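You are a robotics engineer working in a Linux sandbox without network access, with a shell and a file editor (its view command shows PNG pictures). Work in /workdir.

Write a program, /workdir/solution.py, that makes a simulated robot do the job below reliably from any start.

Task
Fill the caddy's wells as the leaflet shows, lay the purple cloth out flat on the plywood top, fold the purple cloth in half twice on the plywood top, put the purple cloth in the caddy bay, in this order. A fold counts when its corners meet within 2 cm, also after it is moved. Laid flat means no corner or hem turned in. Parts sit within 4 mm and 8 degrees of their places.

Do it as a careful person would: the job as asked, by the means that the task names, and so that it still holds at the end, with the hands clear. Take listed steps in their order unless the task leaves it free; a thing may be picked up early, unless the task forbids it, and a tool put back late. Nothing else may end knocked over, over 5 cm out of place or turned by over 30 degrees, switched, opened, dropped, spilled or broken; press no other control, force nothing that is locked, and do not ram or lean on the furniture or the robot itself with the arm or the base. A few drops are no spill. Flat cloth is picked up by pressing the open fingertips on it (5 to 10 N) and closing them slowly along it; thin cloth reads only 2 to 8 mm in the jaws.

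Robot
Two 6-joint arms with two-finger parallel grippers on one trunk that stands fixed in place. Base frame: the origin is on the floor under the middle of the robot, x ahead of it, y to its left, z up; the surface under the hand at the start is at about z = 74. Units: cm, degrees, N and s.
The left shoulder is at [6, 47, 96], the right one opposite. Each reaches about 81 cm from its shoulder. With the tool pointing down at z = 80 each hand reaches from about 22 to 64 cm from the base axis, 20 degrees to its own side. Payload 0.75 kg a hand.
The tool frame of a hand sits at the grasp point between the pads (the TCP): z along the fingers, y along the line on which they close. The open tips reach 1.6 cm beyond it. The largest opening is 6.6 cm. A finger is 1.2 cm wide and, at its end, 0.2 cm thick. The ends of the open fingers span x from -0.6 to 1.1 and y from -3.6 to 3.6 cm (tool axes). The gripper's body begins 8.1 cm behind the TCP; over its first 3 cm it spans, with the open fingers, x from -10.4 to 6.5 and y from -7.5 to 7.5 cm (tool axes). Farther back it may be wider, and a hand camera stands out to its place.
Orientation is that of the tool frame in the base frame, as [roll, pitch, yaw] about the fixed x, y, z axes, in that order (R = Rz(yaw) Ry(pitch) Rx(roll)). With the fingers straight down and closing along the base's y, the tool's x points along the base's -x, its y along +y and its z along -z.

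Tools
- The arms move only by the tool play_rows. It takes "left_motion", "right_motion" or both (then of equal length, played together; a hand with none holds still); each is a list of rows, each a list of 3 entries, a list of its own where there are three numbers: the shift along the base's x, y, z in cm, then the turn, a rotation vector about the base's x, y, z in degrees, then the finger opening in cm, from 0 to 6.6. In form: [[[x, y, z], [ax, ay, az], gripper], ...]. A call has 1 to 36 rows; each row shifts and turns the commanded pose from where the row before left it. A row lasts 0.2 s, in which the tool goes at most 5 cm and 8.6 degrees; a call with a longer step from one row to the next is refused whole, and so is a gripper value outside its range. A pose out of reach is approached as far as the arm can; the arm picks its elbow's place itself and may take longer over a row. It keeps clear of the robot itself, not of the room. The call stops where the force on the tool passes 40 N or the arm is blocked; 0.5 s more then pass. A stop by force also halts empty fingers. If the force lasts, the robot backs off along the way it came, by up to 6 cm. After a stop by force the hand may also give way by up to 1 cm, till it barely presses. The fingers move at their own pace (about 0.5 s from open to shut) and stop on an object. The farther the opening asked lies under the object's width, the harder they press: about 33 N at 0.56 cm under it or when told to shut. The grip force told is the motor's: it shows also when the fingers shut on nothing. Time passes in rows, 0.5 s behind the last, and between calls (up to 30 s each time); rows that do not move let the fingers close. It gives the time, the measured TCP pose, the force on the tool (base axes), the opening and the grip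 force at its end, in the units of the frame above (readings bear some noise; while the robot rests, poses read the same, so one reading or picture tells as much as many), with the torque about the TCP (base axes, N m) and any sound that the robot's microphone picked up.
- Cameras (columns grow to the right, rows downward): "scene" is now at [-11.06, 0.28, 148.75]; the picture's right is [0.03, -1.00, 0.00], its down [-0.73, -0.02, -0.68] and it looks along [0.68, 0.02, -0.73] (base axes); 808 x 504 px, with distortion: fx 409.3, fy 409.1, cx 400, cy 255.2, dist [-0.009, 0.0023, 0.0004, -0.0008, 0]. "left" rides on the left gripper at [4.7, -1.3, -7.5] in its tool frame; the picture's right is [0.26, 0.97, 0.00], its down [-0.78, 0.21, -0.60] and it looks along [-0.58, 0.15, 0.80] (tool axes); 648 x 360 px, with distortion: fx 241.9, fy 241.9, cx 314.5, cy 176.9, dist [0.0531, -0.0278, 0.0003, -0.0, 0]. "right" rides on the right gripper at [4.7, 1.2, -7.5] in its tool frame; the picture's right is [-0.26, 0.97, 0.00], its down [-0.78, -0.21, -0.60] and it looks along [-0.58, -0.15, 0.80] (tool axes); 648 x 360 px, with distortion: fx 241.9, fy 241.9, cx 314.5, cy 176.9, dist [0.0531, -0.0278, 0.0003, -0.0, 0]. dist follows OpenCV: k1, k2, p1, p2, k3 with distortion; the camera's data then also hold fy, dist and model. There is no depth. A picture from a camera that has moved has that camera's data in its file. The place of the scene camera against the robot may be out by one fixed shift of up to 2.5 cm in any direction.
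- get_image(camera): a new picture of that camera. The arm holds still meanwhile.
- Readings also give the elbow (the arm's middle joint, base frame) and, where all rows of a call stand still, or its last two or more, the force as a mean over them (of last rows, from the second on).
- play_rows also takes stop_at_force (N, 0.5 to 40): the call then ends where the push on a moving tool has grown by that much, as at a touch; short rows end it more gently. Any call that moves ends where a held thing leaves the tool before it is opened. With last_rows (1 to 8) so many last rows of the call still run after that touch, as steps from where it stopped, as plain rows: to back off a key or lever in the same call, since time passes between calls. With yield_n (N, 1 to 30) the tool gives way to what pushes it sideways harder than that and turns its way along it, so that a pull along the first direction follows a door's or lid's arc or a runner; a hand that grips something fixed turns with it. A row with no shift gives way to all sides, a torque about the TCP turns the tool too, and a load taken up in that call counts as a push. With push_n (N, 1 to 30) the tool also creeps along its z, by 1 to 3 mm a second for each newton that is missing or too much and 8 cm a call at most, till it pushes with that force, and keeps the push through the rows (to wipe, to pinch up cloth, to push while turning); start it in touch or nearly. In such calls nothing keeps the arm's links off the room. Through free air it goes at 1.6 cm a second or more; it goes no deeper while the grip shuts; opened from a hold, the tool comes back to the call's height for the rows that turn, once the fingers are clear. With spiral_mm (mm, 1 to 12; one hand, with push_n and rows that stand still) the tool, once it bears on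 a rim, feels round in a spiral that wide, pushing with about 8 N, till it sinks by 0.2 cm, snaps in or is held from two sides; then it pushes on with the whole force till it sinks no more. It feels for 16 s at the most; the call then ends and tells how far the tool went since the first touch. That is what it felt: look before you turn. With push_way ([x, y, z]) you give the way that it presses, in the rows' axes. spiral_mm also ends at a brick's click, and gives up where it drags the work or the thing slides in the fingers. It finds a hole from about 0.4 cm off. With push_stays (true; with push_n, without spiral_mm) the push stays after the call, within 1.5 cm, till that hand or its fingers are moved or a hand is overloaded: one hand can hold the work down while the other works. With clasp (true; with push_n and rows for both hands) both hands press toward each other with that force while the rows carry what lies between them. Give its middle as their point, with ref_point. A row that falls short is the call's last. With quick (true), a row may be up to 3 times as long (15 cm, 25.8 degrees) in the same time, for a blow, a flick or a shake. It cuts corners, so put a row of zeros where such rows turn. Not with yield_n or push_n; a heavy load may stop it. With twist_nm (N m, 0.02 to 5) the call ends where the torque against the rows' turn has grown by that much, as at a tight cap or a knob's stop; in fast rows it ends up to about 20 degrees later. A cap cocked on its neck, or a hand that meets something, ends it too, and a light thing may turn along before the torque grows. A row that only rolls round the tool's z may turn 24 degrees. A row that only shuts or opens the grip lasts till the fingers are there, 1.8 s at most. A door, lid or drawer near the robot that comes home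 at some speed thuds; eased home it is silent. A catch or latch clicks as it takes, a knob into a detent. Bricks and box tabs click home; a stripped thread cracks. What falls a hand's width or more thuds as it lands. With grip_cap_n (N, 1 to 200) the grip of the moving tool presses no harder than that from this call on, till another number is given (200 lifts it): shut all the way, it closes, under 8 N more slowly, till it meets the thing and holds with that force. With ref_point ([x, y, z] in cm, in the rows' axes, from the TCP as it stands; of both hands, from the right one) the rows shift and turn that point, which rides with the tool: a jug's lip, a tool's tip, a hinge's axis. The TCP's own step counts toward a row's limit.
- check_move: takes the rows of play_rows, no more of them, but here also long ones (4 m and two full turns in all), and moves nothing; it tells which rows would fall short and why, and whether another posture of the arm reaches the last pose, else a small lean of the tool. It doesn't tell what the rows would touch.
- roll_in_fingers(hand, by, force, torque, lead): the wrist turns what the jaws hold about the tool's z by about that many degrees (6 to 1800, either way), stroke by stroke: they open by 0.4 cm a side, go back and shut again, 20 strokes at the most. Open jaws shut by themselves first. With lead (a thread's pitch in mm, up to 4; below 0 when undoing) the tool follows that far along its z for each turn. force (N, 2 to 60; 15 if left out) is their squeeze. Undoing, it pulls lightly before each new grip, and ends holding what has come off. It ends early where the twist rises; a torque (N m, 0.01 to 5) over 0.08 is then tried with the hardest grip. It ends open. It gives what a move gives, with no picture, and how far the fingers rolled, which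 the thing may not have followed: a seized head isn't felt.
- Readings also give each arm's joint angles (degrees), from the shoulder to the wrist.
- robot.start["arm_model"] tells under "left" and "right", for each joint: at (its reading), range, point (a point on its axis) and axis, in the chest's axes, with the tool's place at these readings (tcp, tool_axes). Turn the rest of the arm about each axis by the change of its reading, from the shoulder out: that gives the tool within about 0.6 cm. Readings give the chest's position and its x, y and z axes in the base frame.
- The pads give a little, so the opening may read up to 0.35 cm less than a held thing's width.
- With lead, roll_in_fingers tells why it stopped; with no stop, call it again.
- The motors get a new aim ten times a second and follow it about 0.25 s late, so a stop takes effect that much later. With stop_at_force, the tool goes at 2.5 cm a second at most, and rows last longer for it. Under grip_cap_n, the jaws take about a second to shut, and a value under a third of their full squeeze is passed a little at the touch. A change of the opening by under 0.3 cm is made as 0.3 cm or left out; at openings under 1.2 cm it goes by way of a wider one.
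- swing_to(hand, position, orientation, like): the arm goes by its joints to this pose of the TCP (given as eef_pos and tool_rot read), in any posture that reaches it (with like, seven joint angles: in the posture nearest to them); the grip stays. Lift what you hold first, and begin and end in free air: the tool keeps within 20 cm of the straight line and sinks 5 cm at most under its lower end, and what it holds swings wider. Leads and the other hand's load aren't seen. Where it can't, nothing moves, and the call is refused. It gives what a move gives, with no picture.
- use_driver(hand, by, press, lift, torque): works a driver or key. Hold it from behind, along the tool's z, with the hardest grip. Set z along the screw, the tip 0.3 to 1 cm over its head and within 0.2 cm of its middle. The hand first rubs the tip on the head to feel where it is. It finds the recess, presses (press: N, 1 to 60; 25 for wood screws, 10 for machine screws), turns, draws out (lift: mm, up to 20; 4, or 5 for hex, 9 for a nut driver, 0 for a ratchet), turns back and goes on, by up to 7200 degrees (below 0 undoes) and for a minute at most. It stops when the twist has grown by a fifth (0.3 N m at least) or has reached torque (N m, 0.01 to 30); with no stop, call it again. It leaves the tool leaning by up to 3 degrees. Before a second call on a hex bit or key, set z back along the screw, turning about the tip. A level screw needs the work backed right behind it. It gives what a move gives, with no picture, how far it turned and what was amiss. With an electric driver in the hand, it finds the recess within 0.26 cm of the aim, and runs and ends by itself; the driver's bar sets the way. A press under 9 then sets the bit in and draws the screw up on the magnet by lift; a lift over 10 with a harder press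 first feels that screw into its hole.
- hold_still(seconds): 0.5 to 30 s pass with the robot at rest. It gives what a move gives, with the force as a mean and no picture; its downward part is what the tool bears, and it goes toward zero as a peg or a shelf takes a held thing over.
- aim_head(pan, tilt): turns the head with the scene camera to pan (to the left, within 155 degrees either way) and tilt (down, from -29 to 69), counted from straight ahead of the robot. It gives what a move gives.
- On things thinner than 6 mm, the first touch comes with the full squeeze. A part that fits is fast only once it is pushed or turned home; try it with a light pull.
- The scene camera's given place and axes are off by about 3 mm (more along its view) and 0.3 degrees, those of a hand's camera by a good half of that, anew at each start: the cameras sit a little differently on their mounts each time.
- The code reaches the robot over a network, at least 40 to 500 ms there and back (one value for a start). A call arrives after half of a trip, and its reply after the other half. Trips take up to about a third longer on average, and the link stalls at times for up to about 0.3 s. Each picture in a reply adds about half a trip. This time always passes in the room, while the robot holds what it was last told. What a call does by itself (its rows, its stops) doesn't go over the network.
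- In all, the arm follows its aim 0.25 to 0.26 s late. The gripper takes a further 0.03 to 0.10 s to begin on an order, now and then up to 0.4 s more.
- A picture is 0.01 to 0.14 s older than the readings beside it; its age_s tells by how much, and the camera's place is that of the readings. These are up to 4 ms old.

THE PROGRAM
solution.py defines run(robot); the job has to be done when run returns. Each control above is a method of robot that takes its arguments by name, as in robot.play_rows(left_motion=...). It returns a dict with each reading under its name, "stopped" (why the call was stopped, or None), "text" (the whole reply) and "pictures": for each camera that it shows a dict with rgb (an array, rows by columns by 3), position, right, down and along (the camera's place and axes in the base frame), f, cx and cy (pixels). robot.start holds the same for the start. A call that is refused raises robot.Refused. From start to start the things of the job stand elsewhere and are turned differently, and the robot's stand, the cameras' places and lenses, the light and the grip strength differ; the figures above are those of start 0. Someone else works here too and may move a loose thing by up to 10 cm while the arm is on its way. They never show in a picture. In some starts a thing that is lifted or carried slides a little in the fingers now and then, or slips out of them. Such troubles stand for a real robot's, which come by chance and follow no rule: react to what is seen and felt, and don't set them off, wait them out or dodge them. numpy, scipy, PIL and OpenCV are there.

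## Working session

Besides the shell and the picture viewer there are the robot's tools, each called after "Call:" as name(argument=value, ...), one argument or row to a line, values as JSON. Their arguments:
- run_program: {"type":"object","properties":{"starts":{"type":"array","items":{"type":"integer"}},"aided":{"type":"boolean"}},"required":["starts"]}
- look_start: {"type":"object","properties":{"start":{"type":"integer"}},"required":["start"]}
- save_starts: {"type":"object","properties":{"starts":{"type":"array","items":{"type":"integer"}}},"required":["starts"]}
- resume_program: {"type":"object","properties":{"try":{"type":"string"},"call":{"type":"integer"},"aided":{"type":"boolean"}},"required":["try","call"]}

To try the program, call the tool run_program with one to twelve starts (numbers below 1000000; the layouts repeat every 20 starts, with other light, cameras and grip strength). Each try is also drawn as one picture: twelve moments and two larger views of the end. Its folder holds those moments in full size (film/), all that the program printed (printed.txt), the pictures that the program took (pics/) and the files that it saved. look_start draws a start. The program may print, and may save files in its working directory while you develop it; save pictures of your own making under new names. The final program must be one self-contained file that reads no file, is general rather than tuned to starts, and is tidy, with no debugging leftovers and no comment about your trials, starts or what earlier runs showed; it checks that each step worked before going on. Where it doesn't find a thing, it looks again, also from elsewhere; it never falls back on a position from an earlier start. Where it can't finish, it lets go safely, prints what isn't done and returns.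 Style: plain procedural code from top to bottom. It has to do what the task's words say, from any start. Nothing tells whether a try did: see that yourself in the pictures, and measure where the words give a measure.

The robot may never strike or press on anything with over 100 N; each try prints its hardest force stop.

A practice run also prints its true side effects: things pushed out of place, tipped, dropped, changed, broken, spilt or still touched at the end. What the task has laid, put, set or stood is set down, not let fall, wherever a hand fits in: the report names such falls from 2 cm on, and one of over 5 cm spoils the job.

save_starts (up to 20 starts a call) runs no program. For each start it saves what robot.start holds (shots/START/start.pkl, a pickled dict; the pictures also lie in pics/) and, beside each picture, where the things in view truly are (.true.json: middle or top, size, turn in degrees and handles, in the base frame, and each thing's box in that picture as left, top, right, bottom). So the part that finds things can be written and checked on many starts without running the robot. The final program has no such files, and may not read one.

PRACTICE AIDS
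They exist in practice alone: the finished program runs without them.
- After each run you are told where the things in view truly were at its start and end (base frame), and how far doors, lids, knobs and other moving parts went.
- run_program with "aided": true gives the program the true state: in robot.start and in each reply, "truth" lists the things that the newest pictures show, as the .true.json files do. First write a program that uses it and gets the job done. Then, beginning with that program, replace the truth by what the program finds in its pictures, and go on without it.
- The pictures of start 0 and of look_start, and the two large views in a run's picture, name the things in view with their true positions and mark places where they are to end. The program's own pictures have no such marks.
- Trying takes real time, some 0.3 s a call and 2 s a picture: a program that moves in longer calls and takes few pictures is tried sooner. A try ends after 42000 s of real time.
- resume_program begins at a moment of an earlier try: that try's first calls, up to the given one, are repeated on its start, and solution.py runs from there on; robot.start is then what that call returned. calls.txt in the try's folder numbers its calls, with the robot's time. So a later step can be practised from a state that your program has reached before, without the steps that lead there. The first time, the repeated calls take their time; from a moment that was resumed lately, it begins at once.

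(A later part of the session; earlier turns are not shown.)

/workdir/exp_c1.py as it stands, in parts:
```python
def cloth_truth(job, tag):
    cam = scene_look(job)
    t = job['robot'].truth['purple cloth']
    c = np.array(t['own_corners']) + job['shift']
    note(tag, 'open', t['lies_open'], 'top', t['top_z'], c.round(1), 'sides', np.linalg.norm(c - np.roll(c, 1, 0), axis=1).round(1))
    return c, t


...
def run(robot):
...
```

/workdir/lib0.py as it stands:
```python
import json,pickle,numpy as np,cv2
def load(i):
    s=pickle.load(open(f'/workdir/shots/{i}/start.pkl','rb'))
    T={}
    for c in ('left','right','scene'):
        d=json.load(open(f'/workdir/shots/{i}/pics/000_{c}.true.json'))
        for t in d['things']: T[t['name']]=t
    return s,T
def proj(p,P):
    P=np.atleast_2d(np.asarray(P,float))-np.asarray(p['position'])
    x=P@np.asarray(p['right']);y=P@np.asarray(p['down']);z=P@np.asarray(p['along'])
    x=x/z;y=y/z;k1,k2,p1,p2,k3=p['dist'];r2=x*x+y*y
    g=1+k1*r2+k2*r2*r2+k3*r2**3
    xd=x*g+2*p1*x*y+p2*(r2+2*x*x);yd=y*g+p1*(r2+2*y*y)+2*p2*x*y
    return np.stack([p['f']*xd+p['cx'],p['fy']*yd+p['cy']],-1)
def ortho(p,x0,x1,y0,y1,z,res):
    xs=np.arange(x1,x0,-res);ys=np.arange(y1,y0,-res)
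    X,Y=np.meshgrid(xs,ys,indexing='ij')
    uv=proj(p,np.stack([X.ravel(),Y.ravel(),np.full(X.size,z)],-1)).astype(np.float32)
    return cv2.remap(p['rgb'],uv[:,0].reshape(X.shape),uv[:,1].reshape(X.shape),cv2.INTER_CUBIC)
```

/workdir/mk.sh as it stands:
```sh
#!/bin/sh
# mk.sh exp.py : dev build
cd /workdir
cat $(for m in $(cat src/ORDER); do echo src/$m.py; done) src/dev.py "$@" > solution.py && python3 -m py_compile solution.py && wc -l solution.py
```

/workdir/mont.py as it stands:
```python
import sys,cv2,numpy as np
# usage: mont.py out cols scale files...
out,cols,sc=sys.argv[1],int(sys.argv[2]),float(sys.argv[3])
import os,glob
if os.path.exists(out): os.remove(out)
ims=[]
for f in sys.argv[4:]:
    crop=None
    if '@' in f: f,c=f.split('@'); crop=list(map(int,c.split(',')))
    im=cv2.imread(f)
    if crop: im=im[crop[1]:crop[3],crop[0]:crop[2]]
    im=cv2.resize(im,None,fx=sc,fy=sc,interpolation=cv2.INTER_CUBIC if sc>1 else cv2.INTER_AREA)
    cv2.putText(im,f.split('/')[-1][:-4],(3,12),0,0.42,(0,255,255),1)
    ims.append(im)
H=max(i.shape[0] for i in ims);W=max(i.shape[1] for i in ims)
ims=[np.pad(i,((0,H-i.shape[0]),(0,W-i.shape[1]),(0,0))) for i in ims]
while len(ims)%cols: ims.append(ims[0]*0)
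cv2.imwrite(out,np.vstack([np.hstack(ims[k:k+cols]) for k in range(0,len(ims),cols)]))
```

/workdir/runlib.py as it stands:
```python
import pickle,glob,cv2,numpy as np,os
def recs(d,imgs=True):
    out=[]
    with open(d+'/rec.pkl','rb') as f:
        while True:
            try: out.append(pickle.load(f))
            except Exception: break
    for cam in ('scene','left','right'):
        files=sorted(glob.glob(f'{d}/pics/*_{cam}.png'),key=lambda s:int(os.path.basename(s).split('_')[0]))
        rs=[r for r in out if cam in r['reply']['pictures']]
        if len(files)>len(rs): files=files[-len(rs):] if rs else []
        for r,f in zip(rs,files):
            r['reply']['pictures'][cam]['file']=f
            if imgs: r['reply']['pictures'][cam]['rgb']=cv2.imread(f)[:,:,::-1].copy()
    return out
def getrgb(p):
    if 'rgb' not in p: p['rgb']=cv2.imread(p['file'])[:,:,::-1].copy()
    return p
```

```bash
cd /workdir; cat runs/006_start2/log.txt | cut -c1-330; grep -h -E "pinch|mode" runs/006_start{1,4,10}/log.txt | cut -c1-250; cat > sm.py <<'E'
import sys,glob,subprocess,os
# sm.py cam cols scale crop dirs... : montage of a camera's pictures
cam,cols,sc,crop=sys.argv[1:5]
fs=[]
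for d in sys.argv[5:]:
    sl=slice(None)
    if ':' in d: d,a,b=d.split(':'); sl=slice(int(a) if a else None,int(b) if b else None)
    fs+=[f+('@'+crop if crop!='-' else '') for f in sorted(glob.glob(f'runs/{d}/pics/*_{cam}.png'),key=lambda s:int(os.path.basename(s).split('_')[0]))[sl]]
subprocess.run(['python3','mont.py','tmp/a.png',cols,sc]+fs)
E
python3 sm.py scene 8 0.58 130,40,530,360 006_start{0,1,2,3,4,8,10}:-8:
```

```text
[4 5 18] caddy [40.83, -0.98, 74.0] 0.01 377 0.97
[6 10 30] sighting 301 0.96 shift [-0.49, -1.09, -0.06] misses [0.1]
[8 13 40] sighting 237 0.89 shift [0.36, 0.1, -0.22] misses [1.8, 1.6]
[10 16 48] sighting 338 0.98 shift [0.02, -0.04, 0.08] misses [1.7, 2.0, 0.5]
[12 19 58] sighting 351 0.98 shift [-0.0, -0.02, -0.04] misses [1.7, 2.0, 0.5, 0.4]
[14 22 67] sighting 314 0.98 shift [-0.12, -0.18, -0.05] misses [1.4, 2.0, 0.8, 0.9, 1.4]
[16 25 75] sighting 271 1.0 shift [-0.06, -0.06, -0.01] misses [1.4, 2.0, 0.9, 0.8, 1.4, 1.3]
[16 25 75] errors [1.01, 0.34, -0.6, -3.49, -0.77, -2.9, -0.91, -1.0, 0.02, 0.25, 0.2, 0.19, 0.11, -0.1, 0.26, 0.08, -0.07, -0.16, -0.02, -0.02]
[19 28 85] start open 0.23 top 79.8 [[40.3, 35.5, 74.1], [46.7, 28.7, 74.1], [47.3, 30.3, 77.4], [48.6, 48.8, 74.1]] sides [15.7, 9.3, 3.7, 18.8]
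[19 28 85] mode 1 [42.0, 36.0]
[23 36 106] pinch [48.25, 47.37] arrive [-9.47, -49.26, 13.67] pressed [-9.32, -49.34, 13.34] [7.4, -12.4, 2.1] shut [-9.11, -49.42, 12.66] [4.5, -7.3, 3.1] opening 0.0 2.6 
[25 37 113] missed open 0.23 top 79.8 [[40.3, 35.5, 74.1], [46.7, 28.7, 74.1], [47.3, 30.3, 77.4], [48.6, 48.8, 74.1]] sides [15.7, 9.3, 3.7, 18.8]
[29 48 182] pinch [48.0, 46.4] arrive [0.08, -0.18, 1.14] pressed [0.07, -0.16, 0.25] [0.7, -0.3, 6.6] shut [0.23, -0.15, 0.23] [-3.4, -0.1, 12.5] opening 0.48 3.2 
[30 53 243] hang opening 0.48
[31 53 249] hang open 0.14 top 115.1 [[31.9, 27.5, 87.9], [27.0, 23.6, 80.9], [40.5, 24.4, 93.4], [32.9, 25.8, 112.5]] sides [24.7, 9.4, 18.4, 20.6]
[33 58 307] laid open 0.37 top 78.5 [[43.0, 38.7, 74.1], [40.2, 31.0, 74.2], [49.6, 32.1, 74.1], [56.8, 51.2, 75.2]] sides [18.7, 8.2, 9.5, 20.4]
[37 64 335] released open 0.38 top 78.7 [[43.0, 38.7, 74.1], [40.2, 31.0, 74.3], [49.4, 32.1, 74.1], [56.9, 51.2, 74.1]] sides [18.7, 8.2, 9.3, 20.5]
[37 64 335] pull 0 [33.55, 53.55] [43.03, 38.72, 74.1]
[41 74 429] pinch [42.6, 40.16] arrive [0.07, -0.0, 0.4] pressed [0.02, 0.02, 0.43] [0.0, -0.1, 4.8] shut [0.25, -0.04, 0.49] [-3.2, -0.2, 9.6] opening 0.8 3.6 
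[42 76 457] opening 0.24
[46 82 487] pulled open 0.41 top 77.6 [[38.2, 42.1, 74.1], [34.4, 39.9, 74.6], [43.7, 35.0, 74.1], [52.4, 53.8, 74.1]] sides [18.4, 4.4, 10.5, 20.7]
[46 82 487] pull 0 [31.51, 62.3] [38.23, 42.12, 74.1]
[50 96 582] pinch [38.07, 43.61] arrive [0.02, -0.05, 0.47] pressed [0.01, -0.05, 0.47] [2.2, -0.1, 9.9] shut [-0.02, 0.08, 0.48] [2.6, 1.1, 11.6] opening 0.32 7.8 
[51 99 614] opening 0.2
[55 104 641] pulled open 0.44 top 77.8 [[37.1, 40.4, 74.1], [31.2, 56.6, 74.3], [47.7, 48.2, 75.0], [50.4, 55.7, 74.1]] sides [20.3, 17.2, 18.5, 8.0]
[55 104 641] pull 2 [41.74, 75.65] [47.73, 48.22, 75.0]
[59 113 697] pinch [47.24, 49.64] arrive [-0.13, -0.18, 0.18] pressed [-0.14, -0.18, 0.18] [-0.1, -0.6, 12.6] shut [-0.12, 0.19, 0.2] [-4.0, 0.1, 10.9] opening 0.16 2.8 
[60 117 734] opening 0.16
[64 122 758] pulled open 0.75 top 77.0 [[36.9, 40.3, 74.1], [30.0, 57.6, 74.2], [38.0, 77.4, 74.1], [53.5, 57.3, 74.1]] sides [23.8, 18.6, 21.4, 25.4]
[64 122 758] pull 3 [61.27, 57.22] [53.53, 57.32, 74.1]
[68 132 817] pinch [52.03, 57.34] arrive [-0.11, -0.23, 0.25] pressed [-0.08, -0.22, 0.23] [-1.2, 0.3, 12.0] shut [0.03, -0.32, 0.24] [-2.2, -0.7, 11.6] opening 0.24 3.2 
[69 135 845] opening 0.24
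[73 142 873] pulled open 0.91 top 76.5 [[45.5, 37.5, 74.1], [37.4, 57.7, 74.2], [48.2, 77.6, 72.0], [63.2, 56.7, 74.1]] sides [26.1, 21.8, 22.7, 25.8]
[19 26 81] mode 1 [48.6, 30.0]
[23 38 182] pinch [49.65, 41.02] arrive [-0.04, 0.25, 0.94] pressed [-0.07, 0.26, 0.07] [1.1, 0.0, 6.5] shut [0.03, -0.26, 0.09] [-2.4, -0.4, 10.9] opening 0.17 7.0 
[35 64 392] pinch [53.29, 24.4] arrive [-0.03, 0.5, -0.02] pressed [0.03, 0.47, -0.06] [-6.0, 2.1, 14.1] shut [0.15, 0.38, -0.08] [-1.4, 0.4, 11.5] opening 0.17 6.8 
[44 86 550] pinch [43.57, 31.11] arrive [-0.18, 0.08, 0.16] pressed [-0.05, 0.05, 0.11] [-3.4, 2.2, 16.9] shut [0.09, 0.0, 0.11] [0.9, 0.3, 11.3] opening 0.73 7.1 
[53 106 661] pinch [43.32, 31.48] arrive [0.44, 0.02, 0.94] pressed [0.47, -0.01, 0.1] [1.0, 0.2, 7.4] shut [0.72, -0.12, 0.09] [-0.8, 1.0, 10.1] opening 0.66 7.2 
[62 122 757] pinch [37.8, 43.99] arrive [-0.28, 0.08, 0.16] pressed [-0.21, 0.08, 0.14] [-1.1, -0.1, 10.8] shut [-0.03, -0.02, 0.12] [-0.6, -0.6, 8.2] opening 0.17 2.4 
[19 30 98] mode 1 [43.6, 31.0]
[23 44 218] pinch [51.05, 43.04] arrive [-0.29, -0.06, 1.06] pressed [-0.31, -0.06, 0.32] [-1.7, -0.8, 7.6] shut [-0.22, -0.44, 0.33] [-9.4, -0.4, 11.8] opening 0.23 7.6 
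[35 75 489] pinch [44.93, 27.6] arrive [0.09, 0.39, 0.69] pressed [0.05, 0.41, 0.71] [1.8, -1.0, 8.5] shut [0.07, 0.44, 0.68] [0.5, 0.6, 10.1] opening 0.51 7.2 
[44 99 644] pinch [40.78, 28.25] arrive [-0.31, -0.08, 0.45] pressed [-0.32, -0.07, 0.45] [0.2, -0.1, 9.9] shut [-0.19, -0.1, 0.46] [-3.8, 1.9, 10.8] opening 0.0 7.2 
[53 117 733] pinch [40.18, 28.52] arrive [-0.02, 0.04, 0.44] pressed [-0.02, 0.04, 0.44] [-1.6, -0.3, 9.3] shut [0.14, -0.02, 0.47] [-1.3, 0.4, 8.6] opening 0.18 3.2 
[62 140 897] pinch [62.7, 23.32] arrive [-0.38, 0.09, 0.79] pressed [-0.37, 0.08, 0.79] [6.9, -2.6, 11.4] shut [-0.45, 0.14, 0.54] [-10.5, 3.6, 10.6] opening 0.65 7.6 
[19 28 98] mode 1 [43.6, 30.0]
[23 42 195] pinch [52.19, 40.92] arrive [-0.27, -0.05, 1.0] pressed [-0.32, 0.02, 0.0] [0.0, 0.6, 4.2] shut [-0.1, -0.52, -0.06] [-3.1, 0.2, 11.4] opening 0.21 7.9 
[35 65 404] pinch [46.29, 24.92] arrive [-0.12, 0.56, 0.13] pressed [-0.03, 0.53, 0.05] [-2.6, 2.1, 12.3] shut [0.02, 0.47, 0.04] [-3.1, 0.3, 10.2] opening 0.25 3.0 
[44 88 544] pinch [70.21, 22.98] arrive [-0.1, -0.19, 0.89] pressed [-0.09, -0.19, 0.89] [-8.4, 2.2, 11.4] shut [-0.11, -0.29, -0.06] [-19.4, 6.8, 9.3] opening 0.0 2.1 
[53 101 581] pinch [71.27, 23.16] arrive [-0.47, 6.86, 13.19] pressed [-0.26, 6.84, 12.36] [-20.0, 3.8, 0.3] shut [0.43, 6.66, 11.3] [-22.6, 4.3, 0.3] opening 0.0 2.3 
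[62 112 610] pinch [71.27, 23.16] arrive [1.16, 10.65, 9.81] pressed [1.79, 10.45, 9.56] [-22.6, 4.0, 0.6] shut [2.28, 10.27, 8.59] [-22.7, 3.5, 1.2] opening 0.0 2.3 
```

View /workdir/tmp/a.png

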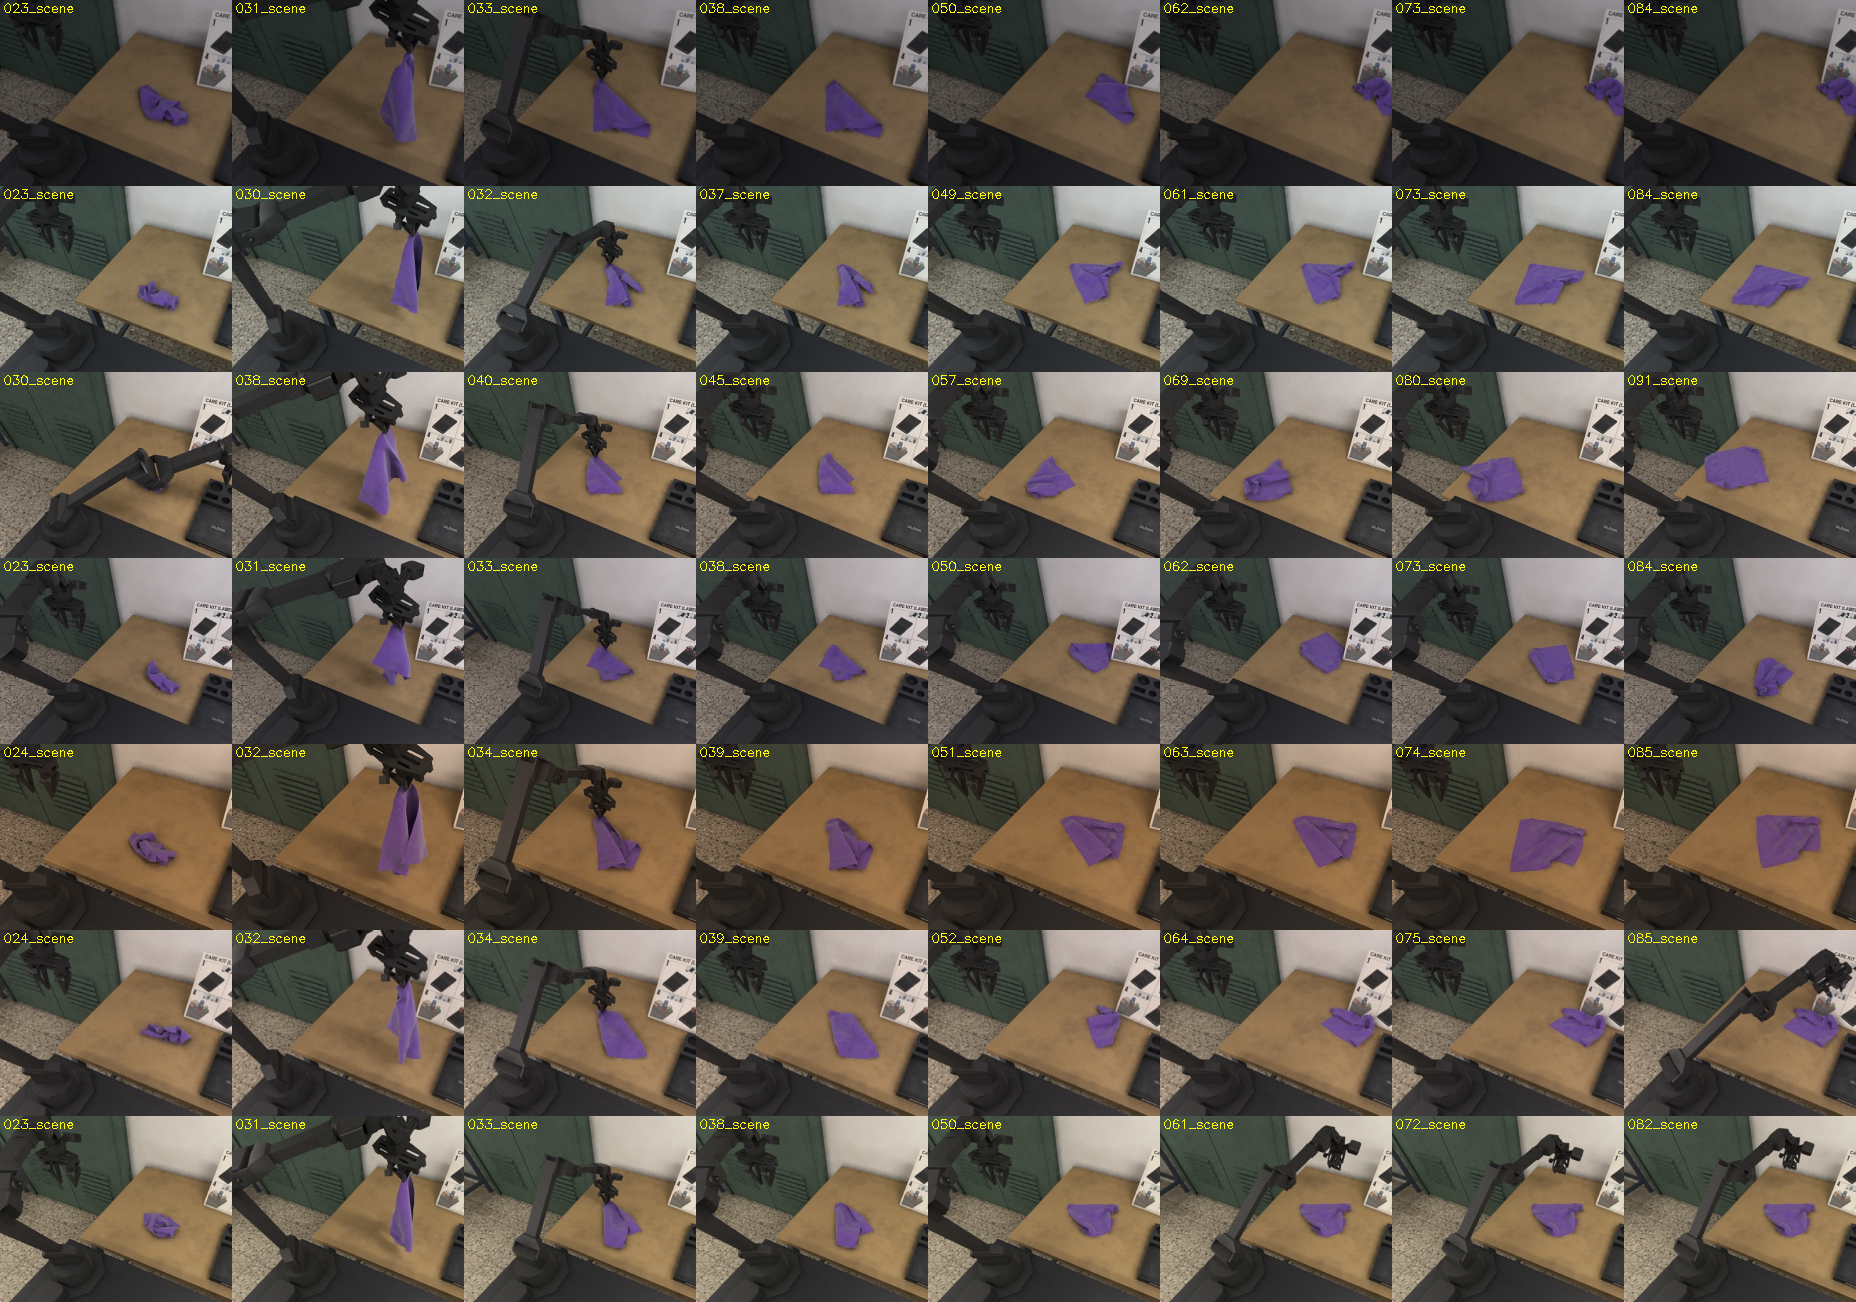

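```bash
cd /workdir && python3 - <<'E'
from runlib import *
R=recs('runs/006_start2',False)
for i in range(14,26):
    r=R[i];p=r['reply']
    if 'left_eef_pos' in p:
        m=r['args'].get('left_motion')
        print(i,r['name'],len(m) if m else '',np.round(np.sum([x[0] for x in m],0),1) if m else '',p['left_eef_pos'],p['left_tool_rot'],p['left_joint angles'],p['stopped'],p['t'])
print(R[17]['reply']['text'][:1500]); print(R[29]['reply']['text'][:1500])
E
```

```text
15 play_rows 6 [ 9.3 -4.3 -1.3] [39.78, -1.05, 92.42] [-178.8, 12.0, -173.3] [58.4, 48.9, 0.0, 39.8, -10.3, 85.3, 65.2] None 24.7
17 play_rows 15 [-11.2  59.2  13.1] [39.61, -0.88, 99.02] [-178.8, 11.9, -174.9] [58.4, 55.2, 0.0, 14.6, -10.3, 103.5, 60.3] None 26.4
18 aim_head   [39.62, -0.91, 99.07] [-178.7, 11.9, -174.7] [58.4, 55.7, 0.0, 13.5, -10.3, 104.0, 60.4] None 28.1
20 play_rows 7 [ 20.4 -10.2 -21.1] [39.73, -1.01, 98.71] [-178.8, 12.0, -174.7] [58.4, 56.3, 0.0, 13.1, -10.5, 103.9, 60.3] None 29.6
21 play_rows 5 [ 0.   0.1 -8.6] [39.82, -0.43, 89.09] [179.8, 11.5, -175.2] [58.0, 48.8, 0.0, 46.1, -10.4, 80.1, 64.1] None 31.5
22 play_rows 3 [0. 0. 0.] [39.97, -0.51, 88.76] [-179.7, 11.8, -175.0] [57.9, 48.8, 0.0, 46.9, -10.5, 78.8, 64.5] None 32.9
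23 play_rows 7 [0. 0. 0.] [40.2, -0.58, 88.08] [-178.9, 12.2, -174.6] [57.8, 48.8, 0.0, 48.3, -10.6, 76.6, 64.9] None 35.5
24 play_rows 4 [-1.   1.2  7.7] [39.24, 0.79, 95.79] [-178.2, -2.9, 168.8] [53.1, 58.3, 0.0, 14.3, 3.5, 108.5, 43.0] None 37.3
t: 26.4
left_eef_pos: [39.61, -0.88, 99.02]
left_tool_rot: [-178.8, 11.9, -174.9]
left_contact_force: [-5.5, 7.8, 0.0]
left_ft_torque: [-0.06, -0.12, 0.01]
left_opening: 6.6
left_gripper_force: 0.0
left_joint angles: [58.4, 55.2, 0.0, 14.6, -10.3, 103.5, 60.3]
left_elbow: [20.69, 23.09, 108.19]
left hand out of reach, approached as far as the arm can: row 2 (row 2: the arm is stretched; short by 0.5 cm and 0.0 degrees)
right_eef_pos: [28.03, -62.23, 106.3]
right_tool_rot: [-179.9, 0.1, -179.8]
right_contact_force: [2.5, -2.9, 0.9]
right_ft_torque: [-0.05, 0.0, 0.05]
right_opening: 6.6
right_gripper_force: 0.1
right_joint angles: [-34.7, -17.3, 0.0, 107.6, 0.0, 89.7, -34.9]
right_elbow: [3.31, -45.21, 126.4]
left joints allow a turn about the tool's z of: [230.0, -110.0]
chest position: [-0.0, 0.0, 96.0]
chest axes: [[1.0, 0.0, 0.0], [0.0, 1.0, 0.0], [0.0, 0.0, 1.0]]
head pan, tilt: [0.0, 48.9]
t: 47.9
left_eef_pos: [48.6, 47.69, 75.81]
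left_tool_rot: [-179.5, -2.4, -97.6]
left_contact_force: [-3.4, -0.1, 12.5]
left_mean force: [-2.01, -0.21, 11.12]
left_ft_torque: [-0.04, 0.24, -0.07]
left_opening: 0.48
left_gripper_force: 21.2
left_joint angles: [-2.1, 34.3, 0.0, 102.0, 3.6, 43.7, 77.6]
left_elbow: [27.8, 47.8, 117.41]
right_eef_pos: [28.01, -62.18, 106.34]
right_tool_rot: [-179.9, 0.2, -179.7]
right_contact_force: [1.2, -1.3, -0.7]
right_mean force: [1.26, -1.23, -0.03]
right_ft_torque: [-0.04, 0.03, -0.03]
right_opening: 6.6
right_gripper_force: 0.2
right_joint angles: [-34.6, -17.4, 0.0, 107.6, 0.0, 89.7, -34.9]
right_elbow: [3.3, -45.11, 126.41]
left joints allow a turn about the tool's z of: [250.0, -90.0]
chest position: [-0.01, -0.01, 96.0]
chest axes: [[1.0, 0.0, 0.0002], [0.0, 1.0, 0.0002], [-0.0002, -0.0002, 1.0]]
head pan, tilt: [25.1, 52.1]
```

```bash
cd /workdir && cat > cv.py <<'E'
# cv.py cols size half dir:a:b ... : scene pictures zoomed on the cloth, true corners marked
import sys,lib0
from runlib import *
cols,size,half=int(sys.argv[1]),int(sys.argv[2]),float(sys.argv[3]);out=[]
for d in sys.argv[4:]:
    cam='scene'
    if '@' in d: d,cam=d.split('@')
    d,a=d.split(':',1)
    P=[(i,r) for i,r in enumerate(recs('runs/'+d,False)) if cam in r['reply']['pictures']]
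    P=eval('P[%s]'%a) if ':' in a else [P[int(k)] for k in a.split(',')]
    for i,r in P:
        p=getrgb(r['reply']['pictures'][cam]);t=[t for t in r['reply'].get('truth',[]) if t['name']=='purple cloth']
        rgb=p['rgb'].astype(int);m=((rgb[...,2]-rgb[...,1]>18)&(rgb[...,0]-rgb[...,1]>6)).astype(np.uint8)
        n,lab,st,ce=cv2.connectedComponentsWithStats(m);k=1+np.argmax(st[1:,4]) if n>1 else 0
        c=st[k,:2]+st[k,2:4]/2;h=half*p['f']/400 if cam=='scene' else half;s=size/2/h
        M=np.array([[s,0,size/2-s*c[0]],[0,s,size/2-s*c[1]]])
        im=cv2.warpAffine(p['rgb'],M,(size,size),flags=cv2.INTER_CUBIC)[:,:,::-1].copy()
        im=np.clip(im*(150/max(np.percentile(im.mean(2),80),1)),0,255).astype(np.uint8)
        if t and cam=='scene':
            for j,u in enumerate(lib0.proj(p,t[0]['own_corners'])):
                u=M@np.r_[u,1];cv2.circle(im,(int(u[0]),int(u[1])),3,(0,255,0),1);cv2.putText(im,str(j),(int(u[0])+4,int(u[1])-3),0,0.4,(0,255,255),1)
        cv2.putText(im,'%s c%d %s'%(d.split('start')[1],i,t[0].get('lies_open','') if t else ''),(3,12),0,0.42,(255,255,0),1);out.append(im)
while len(out)%cols: out.append(out[0]*0)
cv2.imwrite('tmp/a.png',np.vstack([np.hstack(out[k:k+cols]) for k in range(0,len(out),cols)]))
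E
python3 cv.py 6 300 100 006_start{0,1,2,3,4,6,8,10}:-7,-5,-1
```

```text
(no output)
```

View /workdir/tmp/a.png

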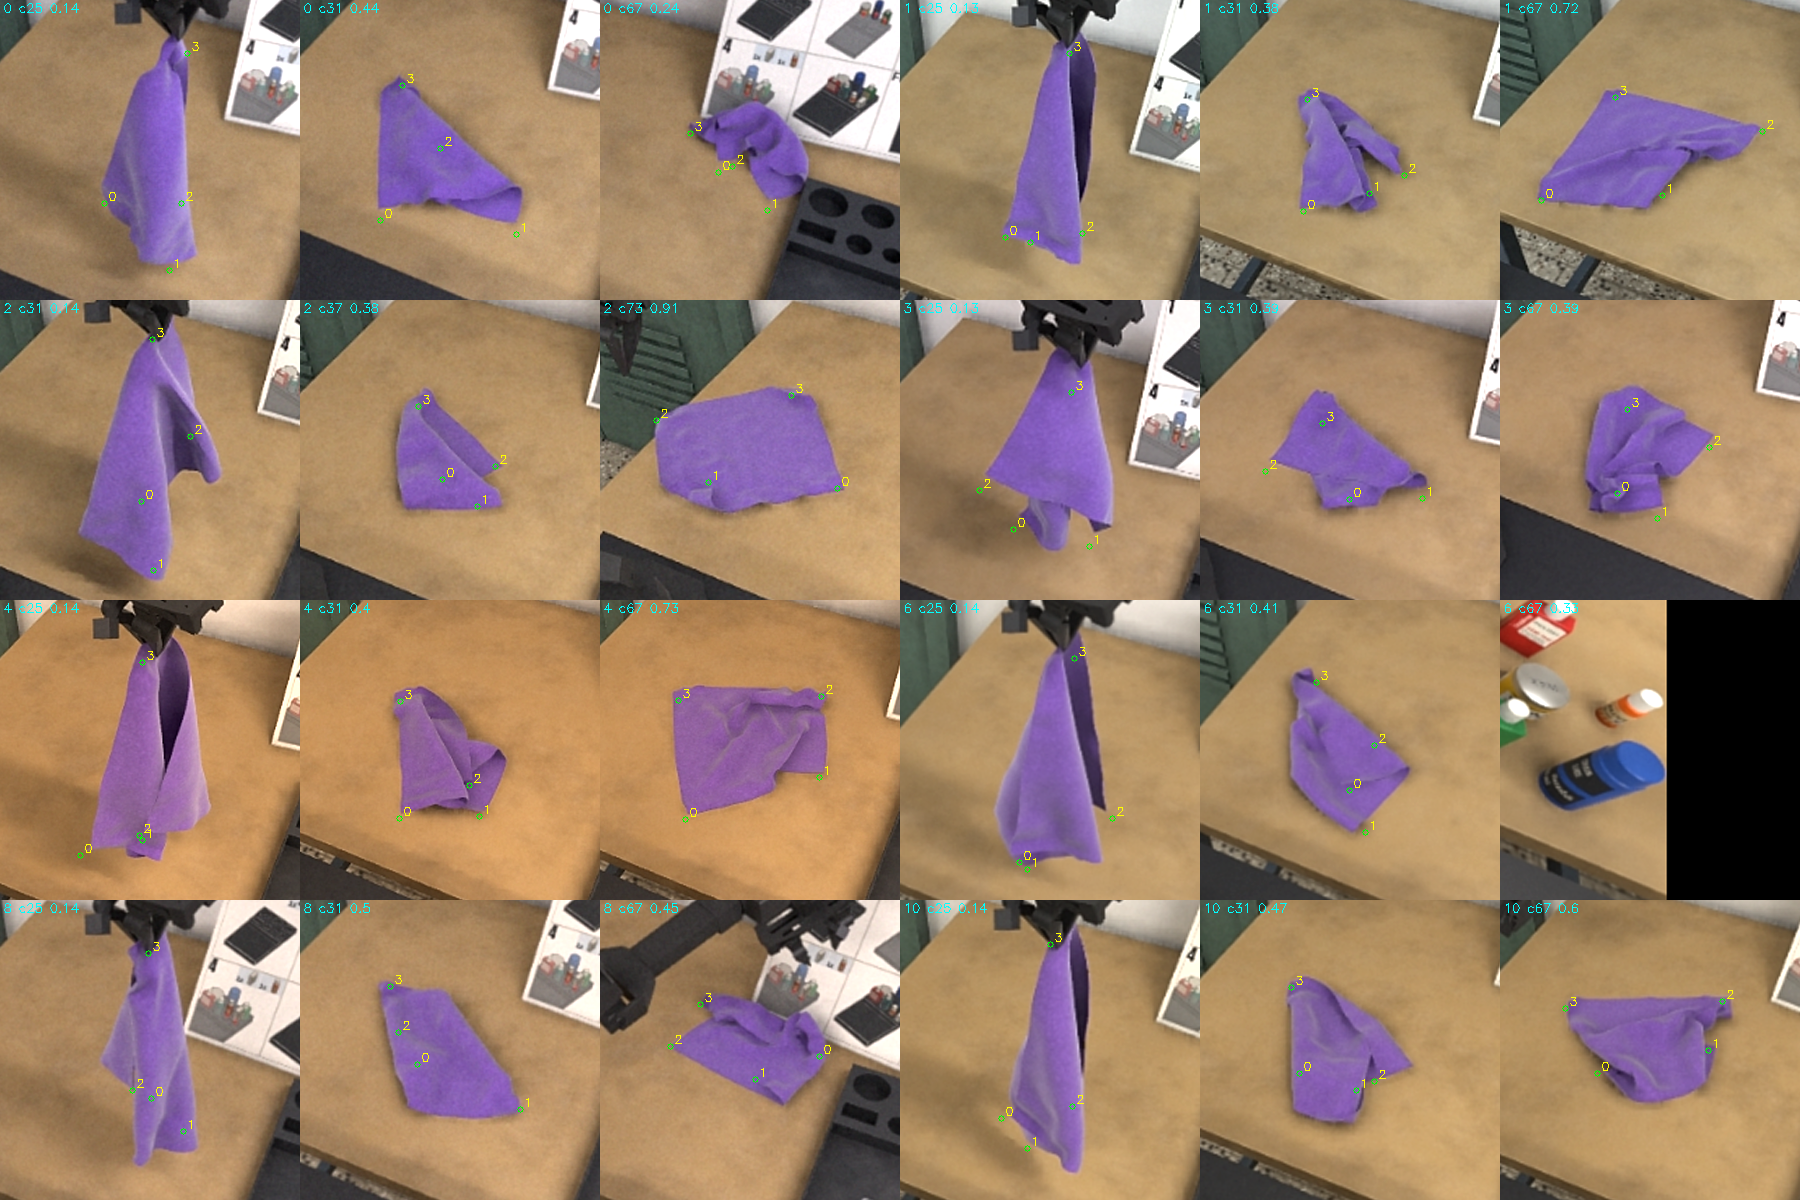

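```bash
cd /workdir && for s in 0 1 2 3 4 6 8 10; do grep -h -E "hang open |laid|released" runs/006_start$s/log.txt | cut -d' ' -f4- | cut -c1-200; done; python3 -c "import mujoco" 2>&1 | tail -1; pip list 2>/dev/null | head -30
```

```text
hang open 0.14 top 114.1 [[32.0, 28.1, 87.7], [34.2, 18.9, 74.7], [36.9, 19.2, 86.8], [33.3, 19.2, 113.0]] sides [26.9, 16.1, 12.4, 26.4]
laid open 0.43 top 77.9 [[30.8, 35.7, 74.1], [36.8, 16.2, 74.6], [47.6, 33.8, 74.2], [57.2, 45.4, 75.5]] sides [28.2, 20.4, 20.7, 15.1]
released open 0.44 top 77.6 [[30.7, 35.7, 74.1], [36.8, 16.2, 74.5], [47.6, 33.8, 74.1], [56.7, 45.5, 76.1]] sides [27.9, 20.4, 20.7, 15.0]
hang open 0.13 top 114.5 [[34.1, 25.4, 86.7], [43.8, 25.5, 75.1], [37.4, 16.0, 88.8], [38.5, 20.6, 113.2]] sides [27.3, 15.1, 17.9, 24.9]
laid open 0.37 top 78.2 [[39.1, 35.6, 74.1], [46.8, 27.5, 74.2], [53.0, 23.5, 75.8], [62.9, 46.2, 76.1]] sides [26.1, 11.2, 7.5, 24.8]
released open 0.38 top 78.1 [[39.0, 35.6, 74.2], [46.8, 27.5, 74.2], [52.0, 23.6, 75.2], [63.3, 47.2, 74.1]] sides [26.9, 11.2, 6.6, 26.2]
hang open 0.14 top 115.1 [[31.9, 27.5, 87.9], [27.0, 23.6, 80.9], [40.5, 24.4, 93.4], [32.9, 25.8, 112.5]] sides [24.7, 9.4, 18.4, 20.6]
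laid open 0.37 top 78.5 [[43.0, 38.7, 74.1], [40.2, 31.0, 74.2], [49.6, 32.1, 74.1], [56.8, 51.2, 75.2]] sides [18.7, 8.2, 9.5, 20.4]
released open 0.38 top 78.7 [[43.0, 38.7, 74.1], [40.2, 31.0, 74.3], [49.4, 32.1, 74.1], [56.9, 51.2, 74.1]] sides [18.7, 8.2, 9.3, 20.5]
hang open 0.13 top 115.3 [[30.2, 27.1, 90.2], [36.0, 18.9, 84.4], [24.6, 27.7, 102.5], [32.9, 21.3, 111.2]] sides [22.0, 11.6, 23.1, 13.6]
laid open 0.36 top 79.1 [[42.1, 34.7, 74.1], [46.1, 24.1, 75.9], [41.9, 50.3, 74.1], [56.1, 46.5, 74.1]] sides [18.3, 11.5, 26.6, 14.7]
released open 0.39 top 77.9 [[42.1, 34.7, 74.1], [46.3, 23.9, 75.5], [41.7, 50.2, 74.1], [55.9, 47.0, 74.1]] sides [18.5, 11.7, 26.7, 14.6]
hang open 0.14 top 114.4 [[26.4, 26.5, 87.7], [40.2, 23.6, 76.3], [29.8, 20.1, 91.1], [32.9, 21.8, 113.4]] sides [26.9, 18.1, 18.4, 22.6]
laid open 0.37 top 78.2 [[34.3, 34.9, 74.1], [39.4, 23.8, 75.2], [43.7, 27.6, 76.3], [57.5, 47.3, 76.9]] sides [26.5, 12.3, 5.8, 24.1]
released open 0.4 top 77.9 [[34.2, 35.1, 74.1], [39.2, 23.8, 75.0], [43.4, 27.4, 76.0], [57.9, 47.6, 74.1]] sides [26.8, 12.4, 5.6, 24.9]
hang open 0.14 top 114.7 [[26.6, 21.6, 88.0], [34.0, 23.6, 75.7], [37.5, 13.5, 88.7], [34.1, 19.6, 113.3]] sides [26.5, 14.5, 16.8, 25.6]
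laid open 0.41 top 77.7 [[39.0, 28.4, 75.4], [33.7, 23.3, 74.1], [50.5, 29.1, 74.1], [58.1, 45.7, 75.5]] sides [25.8, 7.5, 17.8, 18.3]
released open 0.41 top 77.7 [[39.0, 28.4, 75.4], [33.7, 23.3, 74.1], [50.5, 29.1, 74.1], [57.8, 43.4, 76.6]] sides [24.1, 7.5, 17.8, 16.2]
hang open 0.14 top 115.2 [[38.6, 21.3, 87.4], [41.1, 16.8, 79.7], [31.2, 21.2, 96.3], [34.0, 21.3, 113.1]] sides [26.1, 9.3, 19.8, 17.0]
laid open 0.49 top 78.0 [[45.0, 36.2, 74.1], [42.8, 17.4, 74.8], [50.3, 42.5, 74.1], [58.0, 47.3, 75.8]] sides [17.2, 18.9, 26.2, 9.2]
released open 0.5 top 77.0 [[45.0, 36.2, 74.1], [42.8, 17.3, 74.8], [50.3, 42.5, 74.1], [60.2, 49.4, 74.1]] sides [20.1, 19.0, 26.3, 12.1]
hang open 0.14 top 115.3 [[32.0, 24.3, 88.2], [37.7, 22.8, 75.8], [37.2, 16.6, 88.9], [34.1, 19.9, 114.2]] sides [26.5, 13.7, 14.5, 25.7]
laid open 0.46 top 77.8 [[41.1, 35.9, 74.5], [41.6, 26.0, 74.7], [44.9, 24.4, 74.2], [58.4, 45.7, 76.6]] sides [20.0, 9.9, 3.7, 25.3]
released open 0.47 top 77.0 [[41.1, 35.9, 74.4], [41.6, 26.0, 74.7], [44.9, 24.4, 74.2], [59.0, 46.9, 74.1]] sides [21.0, 9.9, 3.7, 26.6]
```

```bash
cd /workdir
python3 - <<'E'
import lib0,numpy as np,cv2
np.set_printoptions(precision=2,suppress=True,linewidth=200)
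for i in range(20):
    s,T=lib0.load(i);p=s['pictures']['scene'];im=cv2.GaussianBlur(p['rgb'].astype(np.float32),(0,0),1)+4
    L=np.log(im[...,[0,2]]/im[...,1:2]);b=np.array(T['caddy bay']['top'])
    def at(P,r=4):
        u=lib0.proj(p,P)[0].astype(int);return np.median(L[u[1]-r:u[1]+r,u[0]-r:u[0]+r].reshape(-1,2),0),np.median(im[u[1]-r:u[1]+r,u[0]-r:u[0]+r,1]).round()
    print(i,'cloth',*at(T['purple cloth']['centre'],8),'wood',*at(b+[0,14,0]),'caddy',*at(b),'robot',*at([10,0,83]))
E
```

```text
0 cloth [0.33 0.71] 41.0 wood [ 0.18 -0.26] 90.0 caddy [-0.01  0.1 ] 46.0 robot [-0.01  0.1 ] 48.0
1 cloth [0.22 0.58] 78.0 wood [ 0.14 -0.29] 126.0 caddy [-0.06  0.06] 75.0 robot [-0.05  0.07] 63.0
2 cloth [0.25 0.5 ] 60.0 wood [ 0.2  -0.34] 131.0 caddy [-0.    0.02] 85.0 robot [0.02 0.03] 72.0
3 cloth [0.33 0.69] 72.0 wood [ 0.2  -0.27] 106.0 caddy [0.01 0.07] 49.0 robot [0.01 0.08] 62.0
4 cloth [0.37 0.44] 60.0 wood [ 0.29 -0.45] 121.0 caddy [ 0.1  -0.08] 55.0 robot [ 0.11 -0.08] 60.0
5 cloth [0.3  0.62] 68.0 wood [ 0.19 -0.28] 95.0 caddy [-0.    0.06] 72.0 robot [0.01 0.07] 54.0
6 cloth [0.34 0.63] 84.0 wood [ 0.19 -0.34] 124.0 caddy [0.01 0.  ] 77.0 robot [0.01 0.01] 63.0
7 cloth [0.34 0.66] 81.0 wood [ 0.19 -0.32] 115.0 caddy [-0.01  0.02] 73.0 robot [0.01 0.03] 67.0
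8 cloth [0.3  0.52] 61.0 wood [ 0.23 -0.32] 131.0 caddy [0.03 0.03] 80.0 robot [0.04 0.04] 66.0
9 cloth [0.28 0.51] 74.0 wood [ 0.23 -0.34] 130.0 caddy [0.02 0.02] 73.0 robot [0.04 0.03] 65.0
10 cloth [0.29 0.51] 54.0 wood [ 0.2  -0.39] 130.0 caddy [ 0.   -0.02] 73.0 robot [ 0.02 -0.02] 66.0
11 cloth [0.35 0.64] 74.0 wood [ 0.19 -0.36] 135.0 caddy [-0.    0.01] 75.0 robot [0.01 0.01] 68.0
12 cloth [0.32 0.64] 63.0 wood [ 0.18 -0.32] 108.0 caddy [-0.01  0.03] 73.0 robot [-0.    0.04] 56.0
13 cloth [0.28 0.68] 83.0 wood [ 0.15 -0.26] 142.0 caddy [-0.04  0.1 ] 67.0 robot [-0.04  0.11] 69.0
14 cloth [0.26 0.62] 94.0 wood [ 0.15 -0.27] 160.0 caddy [-0.04  0.08] 104.0 robot [-0.04  0.09] 82.0
15 cloth [0.32 0.62] 85.0 wood [ 0.19 -0.32] 110.0 caddy [-0.    0.01] 71.0 robot [0.01 0.02] 59.0
16 cloth [0.28 0.5 ] 78.0 wood [ 0.22 -0.34] 121.0 caddy [0.02 0.01] 74.0 robot [0.03 0.02] 63.0
17 cloth [0.27 0.57] 68.0 wood [ 0.2 -0.3] 111.0 caddy [-0.    0.05] 69.0 robot [0.01 0.06] 60.0
18 cloth [0.29 0.66] 56.0 wood [ 0.16 -0.27] 122.0 caddy [-0.02  0.08] 84.0 robot [-0.02  0.09] 64.0
19 cloth [0.32 0.57] 78.0 wood [ 0.21 -0.34] 128.0 caddy [0.02 0.01] 73.0 robot [0.03 0.01] 78.0
```

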